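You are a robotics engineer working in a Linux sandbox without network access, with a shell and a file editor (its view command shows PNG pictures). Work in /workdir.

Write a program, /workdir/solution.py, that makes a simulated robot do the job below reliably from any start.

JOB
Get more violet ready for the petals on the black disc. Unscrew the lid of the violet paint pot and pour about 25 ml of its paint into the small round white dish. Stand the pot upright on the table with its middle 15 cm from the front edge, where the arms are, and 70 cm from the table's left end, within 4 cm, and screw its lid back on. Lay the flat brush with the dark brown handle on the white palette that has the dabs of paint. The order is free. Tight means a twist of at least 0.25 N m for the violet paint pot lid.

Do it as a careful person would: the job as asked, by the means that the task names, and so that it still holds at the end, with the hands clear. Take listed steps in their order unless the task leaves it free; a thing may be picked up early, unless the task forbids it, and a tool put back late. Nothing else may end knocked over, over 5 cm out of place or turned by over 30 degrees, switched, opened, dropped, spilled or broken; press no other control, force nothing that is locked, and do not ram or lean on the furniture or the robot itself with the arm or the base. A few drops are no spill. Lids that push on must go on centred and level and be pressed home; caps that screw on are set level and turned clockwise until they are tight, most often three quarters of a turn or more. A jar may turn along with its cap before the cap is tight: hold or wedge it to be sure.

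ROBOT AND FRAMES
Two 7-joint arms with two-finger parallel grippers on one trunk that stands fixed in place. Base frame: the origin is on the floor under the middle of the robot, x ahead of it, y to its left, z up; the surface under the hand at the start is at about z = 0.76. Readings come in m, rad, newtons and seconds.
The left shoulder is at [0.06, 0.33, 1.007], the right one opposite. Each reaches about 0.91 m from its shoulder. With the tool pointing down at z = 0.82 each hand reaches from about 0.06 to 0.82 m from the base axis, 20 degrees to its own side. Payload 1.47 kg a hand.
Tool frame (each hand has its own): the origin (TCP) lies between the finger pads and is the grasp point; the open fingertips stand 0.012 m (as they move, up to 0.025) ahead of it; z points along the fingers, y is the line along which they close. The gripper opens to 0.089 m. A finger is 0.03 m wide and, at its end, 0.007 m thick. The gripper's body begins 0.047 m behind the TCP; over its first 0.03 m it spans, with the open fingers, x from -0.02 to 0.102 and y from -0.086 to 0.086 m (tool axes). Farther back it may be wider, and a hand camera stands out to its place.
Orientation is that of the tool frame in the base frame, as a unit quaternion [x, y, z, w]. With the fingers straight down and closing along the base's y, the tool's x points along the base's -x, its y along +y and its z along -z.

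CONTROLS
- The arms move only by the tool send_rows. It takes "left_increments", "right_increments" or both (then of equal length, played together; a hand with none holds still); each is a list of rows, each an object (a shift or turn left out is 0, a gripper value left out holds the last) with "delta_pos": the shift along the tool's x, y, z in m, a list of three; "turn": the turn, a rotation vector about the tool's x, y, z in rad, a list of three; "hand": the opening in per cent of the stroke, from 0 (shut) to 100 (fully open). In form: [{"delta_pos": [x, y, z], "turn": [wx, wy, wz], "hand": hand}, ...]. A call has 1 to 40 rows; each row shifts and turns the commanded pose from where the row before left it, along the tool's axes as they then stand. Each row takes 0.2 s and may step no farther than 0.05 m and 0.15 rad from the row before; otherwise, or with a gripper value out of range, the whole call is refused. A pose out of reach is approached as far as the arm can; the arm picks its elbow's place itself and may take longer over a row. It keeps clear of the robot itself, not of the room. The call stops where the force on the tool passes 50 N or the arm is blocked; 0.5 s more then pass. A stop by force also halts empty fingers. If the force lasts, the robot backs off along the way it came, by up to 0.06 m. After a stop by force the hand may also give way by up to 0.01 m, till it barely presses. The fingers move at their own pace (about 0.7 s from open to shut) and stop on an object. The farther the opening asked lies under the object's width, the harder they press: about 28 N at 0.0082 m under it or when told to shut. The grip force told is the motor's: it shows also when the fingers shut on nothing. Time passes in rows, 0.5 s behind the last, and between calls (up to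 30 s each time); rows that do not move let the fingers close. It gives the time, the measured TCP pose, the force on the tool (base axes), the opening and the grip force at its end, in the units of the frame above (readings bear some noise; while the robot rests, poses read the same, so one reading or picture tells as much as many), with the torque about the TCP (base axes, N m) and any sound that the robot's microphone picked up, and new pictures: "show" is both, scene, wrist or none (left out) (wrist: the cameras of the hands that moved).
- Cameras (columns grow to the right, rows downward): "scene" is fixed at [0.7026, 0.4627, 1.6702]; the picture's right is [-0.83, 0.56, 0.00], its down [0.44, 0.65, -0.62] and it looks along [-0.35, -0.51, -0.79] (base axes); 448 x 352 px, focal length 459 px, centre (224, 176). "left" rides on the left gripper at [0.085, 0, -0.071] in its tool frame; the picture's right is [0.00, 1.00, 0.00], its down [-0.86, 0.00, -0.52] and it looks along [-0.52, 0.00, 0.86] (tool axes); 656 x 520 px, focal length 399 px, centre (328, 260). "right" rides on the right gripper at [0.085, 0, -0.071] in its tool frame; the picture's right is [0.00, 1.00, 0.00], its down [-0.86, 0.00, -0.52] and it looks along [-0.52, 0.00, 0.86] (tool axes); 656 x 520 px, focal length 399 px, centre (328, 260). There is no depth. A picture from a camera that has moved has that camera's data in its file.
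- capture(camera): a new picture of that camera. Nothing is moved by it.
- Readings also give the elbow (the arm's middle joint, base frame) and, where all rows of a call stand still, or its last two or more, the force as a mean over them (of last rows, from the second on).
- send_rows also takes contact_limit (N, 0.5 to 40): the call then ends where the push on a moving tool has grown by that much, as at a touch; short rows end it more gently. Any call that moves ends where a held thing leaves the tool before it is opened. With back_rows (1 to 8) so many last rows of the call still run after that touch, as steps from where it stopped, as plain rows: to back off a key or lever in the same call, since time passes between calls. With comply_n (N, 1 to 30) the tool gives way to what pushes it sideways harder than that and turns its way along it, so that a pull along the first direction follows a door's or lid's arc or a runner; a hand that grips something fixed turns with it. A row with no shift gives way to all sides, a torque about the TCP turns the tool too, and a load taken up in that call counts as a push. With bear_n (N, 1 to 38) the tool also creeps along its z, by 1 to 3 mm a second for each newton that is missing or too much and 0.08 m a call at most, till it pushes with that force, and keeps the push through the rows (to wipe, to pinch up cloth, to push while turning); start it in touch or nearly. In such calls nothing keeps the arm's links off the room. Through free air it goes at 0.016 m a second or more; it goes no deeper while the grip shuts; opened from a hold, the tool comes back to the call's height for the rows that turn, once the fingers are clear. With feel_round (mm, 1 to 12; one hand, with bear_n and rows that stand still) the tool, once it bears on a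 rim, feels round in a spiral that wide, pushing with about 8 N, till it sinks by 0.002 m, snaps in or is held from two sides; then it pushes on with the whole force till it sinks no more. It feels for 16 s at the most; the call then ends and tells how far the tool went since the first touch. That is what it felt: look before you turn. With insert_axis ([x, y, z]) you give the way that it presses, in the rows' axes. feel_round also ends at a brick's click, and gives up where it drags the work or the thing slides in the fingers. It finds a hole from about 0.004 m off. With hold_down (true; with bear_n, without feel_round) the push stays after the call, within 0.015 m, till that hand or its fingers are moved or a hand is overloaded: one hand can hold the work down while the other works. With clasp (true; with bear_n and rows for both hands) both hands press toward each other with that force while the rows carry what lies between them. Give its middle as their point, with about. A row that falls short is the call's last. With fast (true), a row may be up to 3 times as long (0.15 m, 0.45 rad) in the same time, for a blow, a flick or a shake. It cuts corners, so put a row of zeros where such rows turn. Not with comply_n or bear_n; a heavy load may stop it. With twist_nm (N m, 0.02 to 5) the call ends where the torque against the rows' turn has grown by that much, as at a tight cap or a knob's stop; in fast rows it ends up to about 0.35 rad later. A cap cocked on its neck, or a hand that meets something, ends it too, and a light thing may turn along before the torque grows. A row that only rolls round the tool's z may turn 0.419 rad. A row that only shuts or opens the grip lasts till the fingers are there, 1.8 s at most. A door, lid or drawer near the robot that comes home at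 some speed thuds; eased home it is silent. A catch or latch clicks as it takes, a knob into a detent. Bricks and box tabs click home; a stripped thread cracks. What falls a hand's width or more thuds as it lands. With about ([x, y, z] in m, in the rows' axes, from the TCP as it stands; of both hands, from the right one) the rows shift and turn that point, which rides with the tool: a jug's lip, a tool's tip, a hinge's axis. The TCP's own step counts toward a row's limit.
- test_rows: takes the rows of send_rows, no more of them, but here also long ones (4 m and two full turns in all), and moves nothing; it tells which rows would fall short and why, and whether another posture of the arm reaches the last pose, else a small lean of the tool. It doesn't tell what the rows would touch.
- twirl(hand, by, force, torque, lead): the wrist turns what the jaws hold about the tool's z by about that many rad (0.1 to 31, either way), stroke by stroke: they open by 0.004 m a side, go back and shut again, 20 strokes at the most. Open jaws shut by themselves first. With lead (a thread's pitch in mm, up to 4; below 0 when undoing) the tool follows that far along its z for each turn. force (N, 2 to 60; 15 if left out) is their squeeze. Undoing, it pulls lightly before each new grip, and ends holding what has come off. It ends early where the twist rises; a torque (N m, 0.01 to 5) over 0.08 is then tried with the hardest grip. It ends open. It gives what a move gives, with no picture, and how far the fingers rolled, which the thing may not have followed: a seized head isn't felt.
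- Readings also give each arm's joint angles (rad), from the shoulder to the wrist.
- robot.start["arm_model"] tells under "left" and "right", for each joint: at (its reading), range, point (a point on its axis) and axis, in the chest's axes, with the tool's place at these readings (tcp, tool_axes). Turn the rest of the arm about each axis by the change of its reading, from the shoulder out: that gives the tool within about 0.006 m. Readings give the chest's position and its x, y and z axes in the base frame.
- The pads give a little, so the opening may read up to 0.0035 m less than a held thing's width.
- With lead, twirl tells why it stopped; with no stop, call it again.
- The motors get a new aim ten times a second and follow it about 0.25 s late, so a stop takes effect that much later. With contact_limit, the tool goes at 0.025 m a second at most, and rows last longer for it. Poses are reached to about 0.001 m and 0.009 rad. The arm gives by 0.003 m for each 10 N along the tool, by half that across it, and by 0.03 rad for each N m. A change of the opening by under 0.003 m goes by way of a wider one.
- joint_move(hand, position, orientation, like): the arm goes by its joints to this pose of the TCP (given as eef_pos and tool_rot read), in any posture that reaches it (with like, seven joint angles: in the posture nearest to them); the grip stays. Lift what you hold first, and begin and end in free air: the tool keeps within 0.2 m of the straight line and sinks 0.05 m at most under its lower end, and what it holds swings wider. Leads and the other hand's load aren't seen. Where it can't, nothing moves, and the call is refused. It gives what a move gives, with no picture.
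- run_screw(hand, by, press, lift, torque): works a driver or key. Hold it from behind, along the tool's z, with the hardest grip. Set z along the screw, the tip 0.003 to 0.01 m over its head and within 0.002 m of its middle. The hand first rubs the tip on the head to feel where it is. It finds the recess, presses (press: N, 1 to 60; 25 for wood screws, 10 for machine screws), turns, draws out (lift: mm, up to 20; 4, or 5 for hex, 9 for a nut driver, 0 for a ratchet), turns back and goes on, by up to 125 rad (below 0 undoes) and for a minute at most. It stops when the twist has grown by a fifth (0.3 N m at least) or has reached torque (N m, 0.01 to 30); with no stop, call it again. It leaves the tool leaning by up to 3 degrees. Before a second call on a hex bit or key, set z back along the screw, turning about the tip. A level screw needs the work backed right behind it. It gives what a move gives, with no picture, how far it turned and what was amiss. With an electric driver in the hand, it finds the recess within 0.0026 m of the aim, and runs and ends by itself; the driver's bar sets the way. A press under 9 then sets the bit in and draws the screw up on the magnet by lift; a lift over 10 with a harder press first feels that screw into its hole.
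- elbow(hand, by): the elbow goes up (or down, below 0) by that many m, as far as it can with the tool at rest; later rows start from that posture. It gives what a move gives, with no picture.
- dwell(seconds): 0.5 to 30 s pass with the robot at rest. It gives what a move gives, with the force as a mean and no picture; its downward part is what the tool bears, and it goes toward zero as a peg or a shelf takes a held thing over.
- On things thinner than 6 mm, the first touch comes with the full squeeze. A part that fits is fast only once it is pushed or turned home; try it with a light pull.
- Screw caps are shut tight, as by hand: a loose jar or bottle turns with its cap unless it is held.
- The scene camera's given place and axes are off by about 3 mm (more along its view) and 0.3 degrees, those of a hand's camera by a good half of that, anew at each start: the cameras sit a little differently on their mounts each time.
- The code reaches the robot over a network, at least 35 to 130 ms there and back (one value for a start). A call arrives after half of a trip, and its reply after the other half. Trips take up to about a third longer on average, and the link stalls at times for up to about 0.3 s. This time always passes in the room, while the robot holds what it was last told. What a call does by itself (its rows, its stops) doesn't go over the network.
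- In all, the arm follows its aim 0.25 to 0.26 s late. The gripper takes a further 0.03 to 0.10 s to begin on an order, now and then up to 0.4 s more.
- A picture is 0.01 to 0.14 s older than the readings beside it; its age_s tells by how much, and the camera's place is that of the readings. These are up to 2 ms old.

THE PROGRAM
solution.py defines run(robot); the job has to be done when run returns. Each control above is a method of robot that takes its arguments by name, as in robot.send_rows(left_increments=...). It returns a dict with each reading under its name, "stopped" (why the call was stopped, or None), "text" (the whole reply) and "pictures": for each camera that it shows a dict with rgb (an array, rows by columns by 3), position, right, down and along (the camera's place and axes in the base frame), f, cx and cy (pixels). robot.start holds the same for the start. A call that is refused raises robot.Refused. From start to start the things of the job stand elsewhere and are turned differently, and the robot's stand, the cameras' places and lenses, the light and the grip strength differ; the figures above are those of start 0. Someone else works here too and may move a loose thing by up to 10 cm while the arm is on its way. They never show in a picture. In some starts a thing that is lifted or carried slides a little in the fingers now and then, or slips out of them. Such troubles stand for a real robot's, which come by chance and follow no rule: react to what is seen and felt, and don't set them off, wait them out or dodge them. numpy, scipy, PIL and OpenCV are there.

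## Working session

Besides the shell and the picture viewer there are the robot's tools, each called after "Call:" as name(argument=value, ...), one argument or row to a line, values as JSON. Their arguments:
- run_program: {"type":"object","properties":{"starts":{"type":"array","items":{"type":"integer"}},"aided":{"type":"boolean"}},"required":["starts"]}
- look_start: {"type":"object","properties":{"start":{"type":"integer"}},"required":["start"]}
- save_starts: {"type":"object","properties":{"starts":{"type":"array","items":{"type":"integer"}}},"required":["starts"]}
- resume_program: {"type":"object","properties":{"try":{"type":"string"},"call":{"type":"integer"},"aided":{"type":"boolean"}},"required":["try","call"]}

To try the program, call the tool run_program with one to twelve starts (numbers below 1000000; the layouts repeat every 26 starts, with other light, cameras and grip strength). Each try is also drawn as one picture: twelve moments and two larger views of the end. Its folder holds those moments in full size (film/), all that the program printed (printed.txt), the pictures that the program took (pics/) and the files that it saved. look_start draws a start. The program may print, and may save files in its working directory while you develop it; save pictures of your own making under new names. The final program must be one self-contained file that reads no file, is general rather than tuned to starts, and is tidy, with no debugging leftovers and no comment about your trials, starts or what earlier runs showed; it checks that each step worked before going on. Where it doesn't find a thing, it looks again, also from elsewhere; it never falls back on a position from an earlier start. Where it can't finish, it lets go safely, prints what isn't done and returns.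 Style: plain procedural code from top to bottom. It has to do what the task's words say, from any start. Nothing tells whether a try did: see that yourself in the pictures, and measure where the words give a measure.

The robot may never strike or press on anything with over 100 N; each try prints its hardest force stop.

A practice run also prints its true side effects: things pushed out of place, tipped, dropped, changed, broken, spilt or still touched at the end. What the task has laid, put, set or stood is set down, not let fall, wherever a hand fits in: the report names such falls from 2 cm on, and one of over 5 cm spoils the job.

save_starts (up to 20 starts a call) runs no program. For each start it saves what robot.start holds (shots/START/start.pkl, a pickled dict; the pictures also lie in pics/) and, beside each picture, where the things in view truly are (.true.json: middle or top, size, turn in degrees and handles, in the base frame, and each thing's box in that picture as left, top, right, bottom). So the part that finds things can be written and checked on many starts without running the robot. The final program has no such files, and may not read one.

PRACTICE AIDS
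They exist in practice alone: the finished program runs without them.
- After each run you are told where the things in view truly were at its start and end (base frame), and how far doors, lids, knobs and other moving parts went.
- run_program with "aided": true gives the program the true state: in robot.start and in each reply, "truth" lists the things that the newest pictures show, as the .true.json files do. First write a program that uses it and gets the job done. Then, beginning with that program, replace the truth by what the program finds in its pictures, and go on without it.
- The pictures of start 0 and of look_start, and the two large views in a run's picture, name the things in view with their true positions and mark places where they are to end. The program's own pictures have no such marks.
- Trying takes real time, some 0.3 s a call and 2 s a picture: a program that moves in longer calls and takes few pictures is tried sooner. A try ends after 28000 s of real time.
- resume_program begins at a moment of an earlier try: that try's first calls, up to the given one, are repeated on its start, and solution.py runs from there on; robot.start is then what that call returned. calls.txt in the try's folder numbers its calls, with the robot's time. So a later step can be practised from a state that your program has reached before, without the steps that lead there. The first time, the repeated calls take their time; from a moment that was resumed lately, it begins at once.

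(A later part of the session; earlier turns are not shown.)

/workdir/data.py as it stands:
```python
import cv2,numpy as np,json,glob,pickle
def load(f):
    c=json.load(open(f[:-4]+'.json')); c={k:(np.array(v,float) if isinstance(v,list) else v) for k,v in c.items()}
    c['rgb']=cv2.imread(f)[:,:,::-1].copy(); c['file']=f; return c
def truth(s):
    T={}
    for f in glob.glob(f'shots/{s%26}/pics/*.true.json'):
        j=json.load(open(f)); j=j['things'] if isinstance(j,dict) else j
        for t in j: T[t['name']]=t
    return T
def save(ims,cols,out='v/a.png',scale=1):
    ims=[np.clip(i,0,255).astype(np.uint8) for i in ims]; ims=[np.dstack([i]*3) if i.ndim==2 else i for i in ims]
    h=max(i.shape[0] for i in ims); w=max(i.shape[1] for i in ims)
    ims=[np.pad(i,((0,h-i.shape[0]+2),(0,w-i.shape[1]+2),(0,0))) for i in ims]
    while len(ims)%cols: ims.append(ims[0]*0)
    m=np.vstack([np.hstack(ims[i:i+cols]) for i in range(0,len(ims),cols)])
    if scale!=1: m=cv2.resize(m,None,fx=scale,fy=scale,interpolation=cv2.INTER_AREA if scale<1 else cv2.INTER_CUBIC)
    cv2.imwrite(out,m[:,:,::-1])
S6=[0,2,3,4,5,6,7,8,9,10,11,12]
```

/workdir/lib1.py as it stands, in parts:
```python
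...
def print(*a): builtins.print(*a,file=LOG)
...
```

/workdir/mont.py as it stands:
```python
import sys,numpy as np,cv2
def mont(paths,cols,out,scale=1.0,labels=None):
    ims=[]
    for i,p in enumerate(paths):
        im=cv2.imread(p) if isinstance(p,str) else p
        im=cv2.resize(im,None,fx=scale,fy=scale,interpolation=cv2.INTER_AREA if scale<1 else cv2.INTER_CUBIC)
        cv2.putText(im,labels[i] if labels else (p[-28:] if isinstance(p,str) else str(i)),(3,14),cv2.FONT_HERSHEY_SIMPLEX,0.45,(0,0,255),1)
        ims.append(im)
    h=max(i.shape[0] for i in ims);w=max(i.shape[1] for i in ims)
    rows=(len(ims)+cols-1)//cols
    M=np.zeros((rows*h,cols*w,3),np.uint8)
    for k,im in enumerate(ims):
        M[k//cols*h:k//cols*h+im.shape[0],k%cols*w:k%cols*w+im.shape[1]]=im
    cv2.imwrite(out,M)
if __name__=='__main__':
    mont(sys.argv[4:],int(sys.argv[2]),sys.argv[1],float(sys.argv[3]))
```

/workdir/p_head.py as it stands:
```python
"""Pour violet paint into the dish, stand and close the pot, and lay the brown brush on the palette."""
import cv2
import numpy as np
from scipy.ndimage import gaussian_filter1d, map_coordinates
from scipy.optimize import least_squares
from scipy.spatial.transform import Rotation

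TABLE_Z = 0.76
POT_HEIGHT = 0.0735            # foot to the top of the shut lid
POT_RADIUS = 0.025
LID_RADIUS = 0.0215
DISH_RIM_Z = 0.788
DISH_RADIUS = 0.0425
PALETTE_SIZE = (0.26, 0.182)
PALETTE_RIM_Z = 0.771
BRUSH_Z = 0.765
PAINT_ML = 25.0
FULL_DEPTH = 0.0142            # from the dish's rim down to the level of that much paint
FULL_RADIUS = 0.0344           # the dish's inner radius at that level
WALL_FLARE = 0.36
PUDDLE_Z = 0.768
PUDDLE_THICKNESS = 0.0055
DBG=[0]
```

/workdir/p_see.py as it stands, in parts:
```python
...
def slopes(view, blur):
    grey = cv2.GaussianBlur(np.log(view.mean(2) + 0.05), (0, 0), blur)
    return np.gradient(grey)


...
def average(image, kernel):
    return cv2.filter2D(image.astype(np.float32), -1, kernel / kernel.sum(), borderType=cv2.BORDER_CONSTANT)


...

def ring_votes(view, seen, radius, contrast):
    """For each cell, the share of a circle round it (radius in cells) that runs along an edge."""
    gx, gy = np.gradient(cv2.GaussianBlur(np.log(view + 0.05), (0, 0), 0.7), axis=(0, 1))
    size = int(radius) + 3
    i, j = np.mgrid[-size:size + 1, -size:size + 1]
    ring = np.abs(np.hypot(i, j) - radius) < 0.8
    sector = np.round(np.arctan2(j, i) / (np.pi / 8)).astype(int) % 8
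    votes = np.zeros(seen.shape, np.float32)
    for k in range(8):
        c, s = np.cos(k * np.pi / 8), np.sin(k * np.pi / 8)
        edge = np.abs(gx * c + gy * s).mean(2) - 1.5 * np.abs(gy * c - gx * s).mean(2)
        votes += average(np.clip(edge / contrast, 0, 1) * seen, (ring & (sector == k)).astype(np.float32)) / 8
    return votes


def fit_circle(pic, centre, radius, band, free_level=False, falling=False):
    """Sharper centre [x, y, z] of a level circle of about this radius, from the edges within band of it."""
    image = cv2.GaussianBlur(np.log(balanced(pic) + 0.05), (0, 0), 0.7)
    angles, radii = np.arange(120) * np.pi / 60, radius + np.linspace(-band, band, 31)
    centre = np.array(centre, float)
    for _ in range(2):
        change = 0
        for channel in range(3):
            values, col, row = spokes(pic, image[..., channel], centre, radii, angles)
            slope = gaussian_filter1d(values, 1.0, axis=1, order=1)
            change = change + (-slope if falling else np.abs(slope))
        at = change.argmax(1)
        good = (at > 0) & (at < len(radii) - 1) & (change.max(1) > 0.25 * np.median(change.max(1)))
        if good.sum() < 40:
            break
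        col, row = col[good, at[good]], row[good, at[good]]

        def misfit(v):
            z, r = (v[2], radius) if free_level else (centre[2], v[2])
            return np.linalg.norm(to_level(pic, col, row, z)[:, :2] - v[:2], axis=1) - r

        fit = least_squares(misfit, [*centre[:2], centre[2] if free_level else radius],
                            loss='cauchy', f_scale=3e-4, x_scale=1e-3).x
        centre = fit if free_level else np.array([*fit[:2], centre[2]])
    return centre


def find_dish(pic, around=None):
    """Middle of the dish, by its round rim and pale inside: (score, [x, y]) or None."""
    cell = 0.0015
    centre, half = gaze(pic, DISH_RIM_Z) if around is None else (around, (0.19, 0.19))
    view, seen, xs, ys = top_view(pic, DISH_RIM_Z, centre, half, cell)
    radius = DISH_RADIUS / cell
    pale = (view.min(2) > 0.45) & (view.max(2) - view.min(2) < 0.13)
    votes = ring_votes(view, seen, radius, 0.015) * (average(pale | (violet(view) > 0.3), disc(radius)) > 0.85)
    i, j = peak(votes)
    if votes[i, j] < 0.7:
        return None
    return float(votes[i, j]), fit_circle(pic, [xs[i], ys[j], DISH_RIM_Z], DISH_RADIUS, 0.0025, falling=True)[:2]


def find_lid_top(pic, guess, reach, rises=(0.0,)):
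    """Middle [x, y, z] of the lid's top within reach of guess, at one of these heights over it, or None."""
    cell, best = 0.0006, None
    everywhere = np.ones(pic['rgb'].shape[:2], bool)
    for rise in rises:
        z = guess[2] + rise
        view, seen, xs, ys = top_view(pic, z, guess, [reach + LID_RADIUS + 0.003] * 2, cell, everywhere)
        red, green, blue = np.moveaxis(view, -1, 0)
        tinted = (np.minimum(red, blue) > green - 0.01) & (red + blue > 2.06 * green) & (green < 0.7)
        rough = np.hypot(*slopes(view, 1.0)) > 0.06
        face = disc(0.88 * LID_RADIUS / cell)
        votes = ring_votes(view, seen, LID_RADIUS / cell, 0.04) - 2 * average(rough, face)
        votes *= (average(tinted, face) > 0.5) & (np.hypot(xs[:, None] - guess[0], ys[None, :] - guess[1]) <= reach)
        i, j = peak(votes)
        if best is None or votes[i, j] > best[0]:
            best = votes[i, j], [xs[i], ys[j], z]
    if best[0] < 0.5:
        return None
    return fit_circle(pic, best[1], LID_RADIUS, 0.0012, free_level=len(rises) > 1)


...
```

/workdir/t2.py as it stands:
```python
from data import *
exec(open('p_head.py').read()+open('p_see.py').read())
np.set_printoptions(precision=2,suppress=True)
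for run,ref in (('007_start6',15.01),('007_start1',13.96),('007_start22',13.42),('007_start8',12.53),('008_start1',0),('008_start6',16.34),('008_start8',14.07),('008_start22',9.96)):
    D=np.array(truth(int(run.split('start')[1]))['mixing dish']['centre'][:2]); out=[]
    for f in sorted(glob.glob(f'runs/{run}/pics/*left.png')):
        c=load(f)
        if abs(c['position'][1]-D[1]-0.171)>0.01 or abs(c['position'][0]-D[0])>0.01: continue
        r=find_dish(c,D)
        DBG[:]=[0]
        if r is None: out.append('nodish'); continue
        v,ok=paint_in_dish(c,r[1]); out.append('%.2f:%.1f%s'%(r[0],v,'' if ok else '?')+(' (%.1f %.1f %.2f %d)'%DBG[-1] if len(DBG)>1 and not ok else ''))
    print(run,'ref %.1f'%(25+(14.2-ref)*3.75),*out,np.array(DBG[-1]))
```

View /workdir/v/a.png

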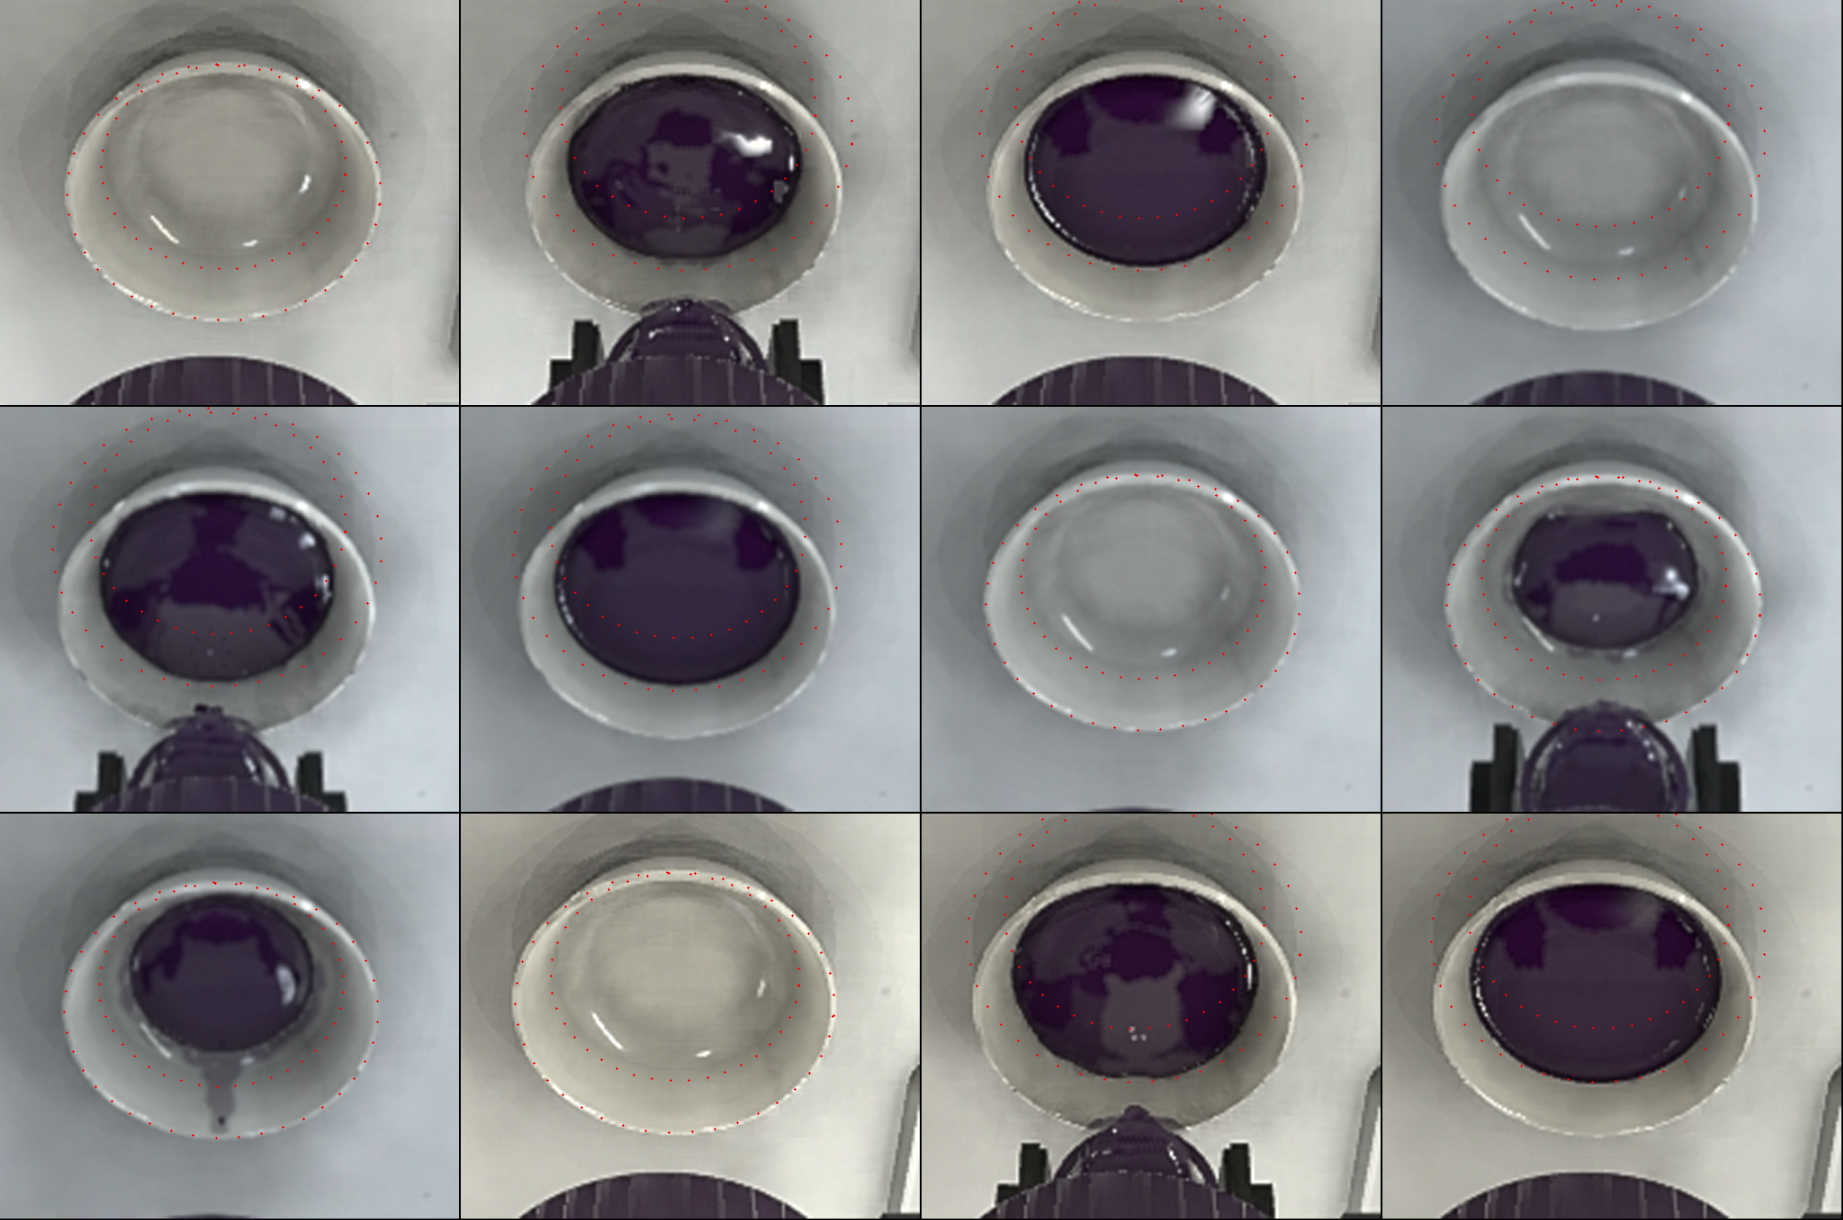

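```bash
cd /workdir; python3 - <<'E'
s=open('p_see.py').read()
a=s.index("def ring_votes"); b=s.index('def fit_circle')
s=s[:a]+'''def ring_votes(view, seen, radius, contrast, rising):
    """For each cell, the share of a circle round it (radius in cells) that runs along an edge.

    An edge that is brighter on its outer side counts by the weight rising.
    """
    gx, gy = slopes(view, 0.7)
    size = int(radius) + 3
    i, j = np.mgrid[-size:size + 1, -size:size + 1]
    ring = np.abs(np.hypot(i, j) - radius) < 0.8
    sector = np.round(np.arctan2(j, i) / (np.pi / 8)).astype(int) % 16
    votes = np.zeros(seen.shape, np.float32)
    for k in range(16):
        c, s = np.cos(k * np.pi / 8), np.sin(k * np.pi / 8)
        outward = gx * c + gy * s
        edge = np.clip((np.abs(outward) - 1.5 * np.abs(gy * c - gx * s)) / contrast, 0, 1)
        votes += average(edge * np.where(outward > 0, rising, 1) * seen, ring & (sector == k)) / 16
    return votes


'''+s[b:]
s=s.replace("""    return cv2.filter2D(image.astype(np.float32), -1, kernel / kernel.sum(), borderType=cv2.BORDER_CONSTANT)""",
"""    kernel = (kernel / kernel.sum()).astype(np.float32)
    return cv2.filter2D(image.astype(np.float32), -1, kernel, borderType=cv2.BORDER_CONSTANT)""")
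s=s.replace("ring_votes(view, seen, radius, 0.015)","ring_votes(view, seen, radius, 0.02, 0.4)")
s=s.replace("ring_votes(view, seen, LID_RADIUS / cell, 0.04)","ring_votes(view, seen, LID_RADIUS / cell, 0.04, 1.0)")
s=s.replace("if votes[i, j] < 0.7:\n        return None\n    return float(votes[i, j]), fit_circle","if votes[i, j] < DISH_MIN:\n        return None\n    return float(votes[i, j]), fit_circle")
open('p_see.py','w').write(s)
open('p_head.py','a').write('DISH_MIN=0.3\n')
E
python3 t_see.py dish; python3 t2.py | sed 's/ ([^)]*)//g'
```

```text
0    -    | 0.71 [-0.1  1. ] | 0.90 [ 0.9 -1. ] | 0.40 [ 602.3 -158. ] 2.8s
2    -    | 0.34 [298.6 532.6] | 0.97 [-0.3  1.7] | 0.34 [502.2 186.4] 2.7s
3    -    | 0.62 [-1.6 -0.9] | 0.93 [-0.2 -0.5] | 0.32 [230.9 -62.3] 2.7s
4    -    | 0.76 [-2.1  1.7] | 0.30 [-449.5 -468.1] | 0.49 [ 1.3 -0.5] 2.7s
5    -    | 0.95 [-0.2  2.4] | 0.93 [-1.5  0.8] | 0.34 [ 714.9 -379.8] 2.7s
6    -    | 0.37 [0.6 2.3] | 0.95 [-0.9  0.3] | 0.34 [557.5 -85.5] 2.7s
7    -    | 0.91 [-1.4 -0.8] | 0.96 [-0.4 -1. ] | 0.41 [ 636.8 -330.9] 2.8s
8    -    | 0.69 [-1.3 -4.2] | 0.97 [ 1.2 -1.5] | 0.33 [434.9  61.6] 2.7s
9    -    | 0.96 [5.4 2.7] | 0.95 [-0.6 -0.1] | 0.45 [ 696.2 -220.8] 2.6s
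10    -    | 0.37 [248.9 503.9] | 0.93 [-1.9 -0.7] | 0.43 [-1.6 -0.6] 2.6s
11    -    | 0.33 [264.3 583.2] | 0.93 [-0.1  1.1] | 0.34 [596.1 -34.9] 2.6s
12    -    | 0.80 [-3.7 -1.6] | 0.31 [ -66.9 -306.7] | 0.96 [ 1.3 -2.8] 2.7s
007_start6 ref 22.0 0.65:0.0? 0.61:11.3? 0.61:16.6? 0.61:17.1? 0.61:16.9? 0.61:16.0? 0.61:16.1? 0.61:16.0? 0.63:19.2 [15.73 34.68  0.08 77.  ]
007_start1 ref 25.9 0.66:0.0? 0.60:14.1? 0.60:17.6? 0.61:17.4? 0.60:17.5? 0.60:22.9 0.60:22.2 0.60:24.3 0.65:24.5 [14.33 34.9   0.11 77.  ]
007_start22 ref 27.9 0.75:0.0? 0.63:14.5? 0.61:17.9? 0.62:21.8 0.63:17.7? 0.63:17.4? 0.62:17.7? 0.62:23.6 0.67:26.3 [13.87 35.19  0.13 77.  ]
007_start8 ref 31.3 0.67:0.0? 0.60:16.7? 0.60:17.3? 0.63:24.2 0.62:24.0 0.63:17.5? 0.61:33.0 0.62:26.7 0.66:17.7? [13.23 35.8   0.1  77.  ]
008_start1 ref 78.2 0.70:0.0? 0.66:9.7? 0.65:12.0? 0.65:13.0? 0.64:13.7? 0.67:14.3? [15.38 27.83  0.98 57.  ]
008_start6 ref 17.0 0.63:0.0? 0.61:14.3? 0.61:16.1? 0.61:15.5? 0.61:15.8? 0.63:15.4 [16.81 34.26  0.15 77.  ]
008_start8 ref 25.5 0.66:0.0? 0.63:17.9? 0.64:17.7? 0.64:17.9? 0.64:21.5 0.65:18.0? [14.78 35.34  0.11 77.  ]
008_start22 ref 40.9 0.73:0.0? 0.56:32.2 0.58:17.3? 0.55:16.6? 0.55:17.3? 0.65:41.2 [10.17 35.75  0.14 77.  ]
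```

```bash
cd /workdir; cat kin.py; python3 - <<'E'
from data import *
for s in range(26):
    T=truth(s); print(s,T['craft table']['top'][:2],'dish',T['mixing dish']['centre'][:2],'pal',T['paint palette']['centre'][:2],T['paint palette']['yaw'],end=' | ' if s%2==0 else '\n')
import pickle
m=pickle.load(open('shots/0/start.pkl','rb'))['arm_model']['right']
print([j['range'] for j in m['joints']] if 'joints' in m else m)
E
```

```text
import numpy as np,pickle
from scipy.spatial.transform import Rotation as Rot
from lib0 import tool,rz
AM=pickle.load(open('/workdir/shots/0/start.pkl','rb'))['arm_model']
CH=np.array([0,0,1.007])
def rod(a,t):
    K=np.array([[0,-a[2],a[1]],[a[2],0,-a[0]],[-a[1],a[0],0]])
    return np.eye(3)+np.sin(t)*K+(1-np.cos(t))*K@K
M={h:dict(at=np.array(m['at']),rng=np.array(m['range']),pt=np.array(m['point'])+CH,ax=np.array(m['axis'])/np.linalg.norm(m['axis'],axis=1)[:,None],tcp=np.array(m['tcp'])+CH,R=np.array(m['tool_axes']).T) for h,m in AM.items()}
def fk(h,q):
    m=M[h];R=np.eye(3);t=np.zeros(3);P=[];A=[]
    for i in range(7):
        p=R@m['pt'][i]+t;a=R@m['ax'][i];P.append(p);A.append(a)
        Q=rod(a,q[i]-m['at'][i]);R=Q@R;t=Q@(t-p)+p
    return R@m['tcp']+t,R@m['R'],np.array(P),np.array(A)
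def ik(h,p,R,q0,it=60,clip=True):
    q=np.array(q0,float);rng=M[h]['rng']
    for _ in range(it):
        t,T,P,A=fk(h,q)
        e=np.r_[p-t,0.3*Rot.from_matrix(R@T.T).as_rotvec()]
        if np.linalg.norm(e)<2e-4: return q,True
        J=np.vstack([np.cross(A,t-P).T,0.3*A.T])
        dq=J.T@np.linalg.solve(J@J.T+1e-4*np.eye(6),e)
        dq*=min(1,0.4/np.abs(dq).max())
        q=q+dq
        if clip: q=np.clip(q,rng[:,0],rng[:,1])
    return q,False
def margin(h,q):
    rng=M[h]['rng'];return np.minimum(q-rng[:,0],rng[:,1]-q)
def sols(h,p,R,n=40,seed=0):
    g=np.random.default_rng(seed);rng=M[h]['rng'];out=[]
    for _ in range(n):
        q,ok=ik(h,np.array(p),R,g.uniform(rng[:,0],rng[:,1]))
        if ok: out.append(q)
    return out
if __name__=='__main__':
    np.set_printoptions(precision=2,suppress=True,linewidth=200)
    print(fk('right',[1.902, -2.028, -1.234, 2.63, -1.513, 1.115, -3.063])[0])
    print(fk('left',[2.726, -2.019, -0.534, 2.129, -1.47, 2.662, -3.058])[0])
    for h in M: print(h,fk(h,np.zeros(7)))
    for p,az in [((0.42,0.15,0.89),90),((0.42,0.15,0.89),60),((0.42,0.15,0.89),30),((0.55,0.1,0.89),90),((0.55,0.1,0.89),45)]:
        print(p,az)
        ss=sols('right',p,tool(az,0),60)
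        for q in sorted(ss,key=lambda q:-fk('right',q)[2][3][2])[::3]:
            P=fk('right',q)[2]
            print('  ',q,'elbow',P[3],'marg',margin('right',q).min().round(2))
0 [0.588, 0.05] dish [0.349, -0.11] pal [0.594, -0.147] -89.0 | 1 [0.588, 0.0] dish [0.366, -0.1] pal [0.594, -0.197] -89.0
2 [0.638, -0.05] dish [0.366, -0.247] pal [0.644, -0.247] -89.0 | 3 [0.588, -0.05] dish [0.276, -0.138] pal [0.594, -0.247] -89.0
4 [0.588, 0.0] dish [0.545, 0.154] pal [0.404, -0.15] 132.0 | 5 [0.638, 0.0] dish [0.283, 0.065] pal [0.644, -0.197] -89.0
6 [0.588, 0.0] dish [0.388, -0.199] pal [0.594, -0.197] -89.0 | 7 [0.588, 0.05] dish [0.311, 0.064] pal [0.38, -0.142] -86.0
8 [0.588, -0.05] dish [0.39, -0.123] pal [0.594, -0.247] -89.0 | 9 [0.588, 0.05] dish [0.253, -0.045] pal [0.594, -0.147] -89.0
10 [0.638, -0.05] dish [0.418, -0.219] pal [0.644, -0.247] -89.0 | 11 [0.588, 0.0] dish [0.348, -0.247] pal [0.594, -0.197] -89.0
12 [0.588, -0.05] dish [0.565, 0.106] pal [0.594, -0.247] -89.0 | 13 [0.588, 0.0] dish [0.276, -0.164] pal [0.594, -0.197] -89.0
14 [0.638, -0.05] dish [0.439, -0.145] pal [0.644, -0.247] -89.0 | 15 [0.588, -0.05] dish [0.299, -0.076] pal [0.594, -0.247] -89.0
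16 [0.588, -0.05] dish [0.364, -0.279] pal [0.594, -0.247] -89.0 | 17 [0.588, 0.0] dish [0.456, 0.025] pal [0.594, -0.197] -89.0
18 [0.638, 0.0] dish [0.307, -0.056] pal [0.644, -0.197] -89.0 | 19 [0.588, -0.05] dish [0.334, -0.218] pal [0.594, -0.247] -89.0
20 [0.588, 0.0] dish [0.236, 0.079] pal [0.594, -0.197] -89.0 | 21 [0.588, 0.0] dish [0.464, 0.098] pal [0.594, -0.197] -89.0
22 [0.588, -0.05] dish [0.349, -0.076] pal [0.594, -0.247] -89.0 | 23 [0.638, -0.05] dish [0.394, -0.226] pal [0.644, -0.247] -89.0
24 [0.588, 0.0] dish [0.232, -0.017] pal [0.424, -0.161] 90.0 | 25 [0.588, 0.05] dish [0.56, 0.202] pal [0.594, -0.147] -89.0
{'at': [0.78173, -0.25255, -0.11502, 1.94465, -0.02897, 1.44793, -2.46755], 'range': [[-3.05433, 3.05433], [-2.02458, 2.05949], [-3.05433, 3.05433], [-0.05236, 3.15905], [-3.05433, 3.05433], [-1.65806, 3.10669], [-3.05433, 3.05433]], 'point': [[0.06, -0.33, 0.0], [0.06, -0.33, 0.0], [0.008, -0.3816, 0.2837], [0.0481, -0.3503, 0.2967], [0.3225, -0.134, 0.3317], [0.3225, -0.134, 0.3317], [0.3819, -0.0866, 0.2347]], 'axis': [[0.0, 0.0, 1.0], [-0.7045, 0.7097, 0.0], [-0.1774, -0.1761, 0.9683], [-0.621, 0.7833, 0.0287], [0.7755, 0.6193, -0.1225], [-0.6241, 0.7814, -0.0001], [0.0, -0.0001, -1.0]], 'slides': [False, False, False, False, False, False, False], 'tcp': [0.3819, -0.0866, 0.0849], 'tool_axes': [[-1.0, 0.0002, 0.0], [0.0002, 1.0, -0.0001], [0.0, -0.0001, -1.0]]}
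```

```bash
cd /workdir; sed -i 's/^FULL_DEPTH = 0.0142 /FULL_DEPTH = 0.0147 /; s/^FULL_RADIUS = 0.0344/FULL_RADIUS = 0.0351/; s/^DISH_MIN=0.3/DISH_MIN=0.52/' p_head.py; python3 mont.py v/a.png 5 0.58 $(for s in 0 4 10; do ls runs/006_start$s/pics/0{20,21,25,26,31}_right.png; done)
```

```text
(no output)
```

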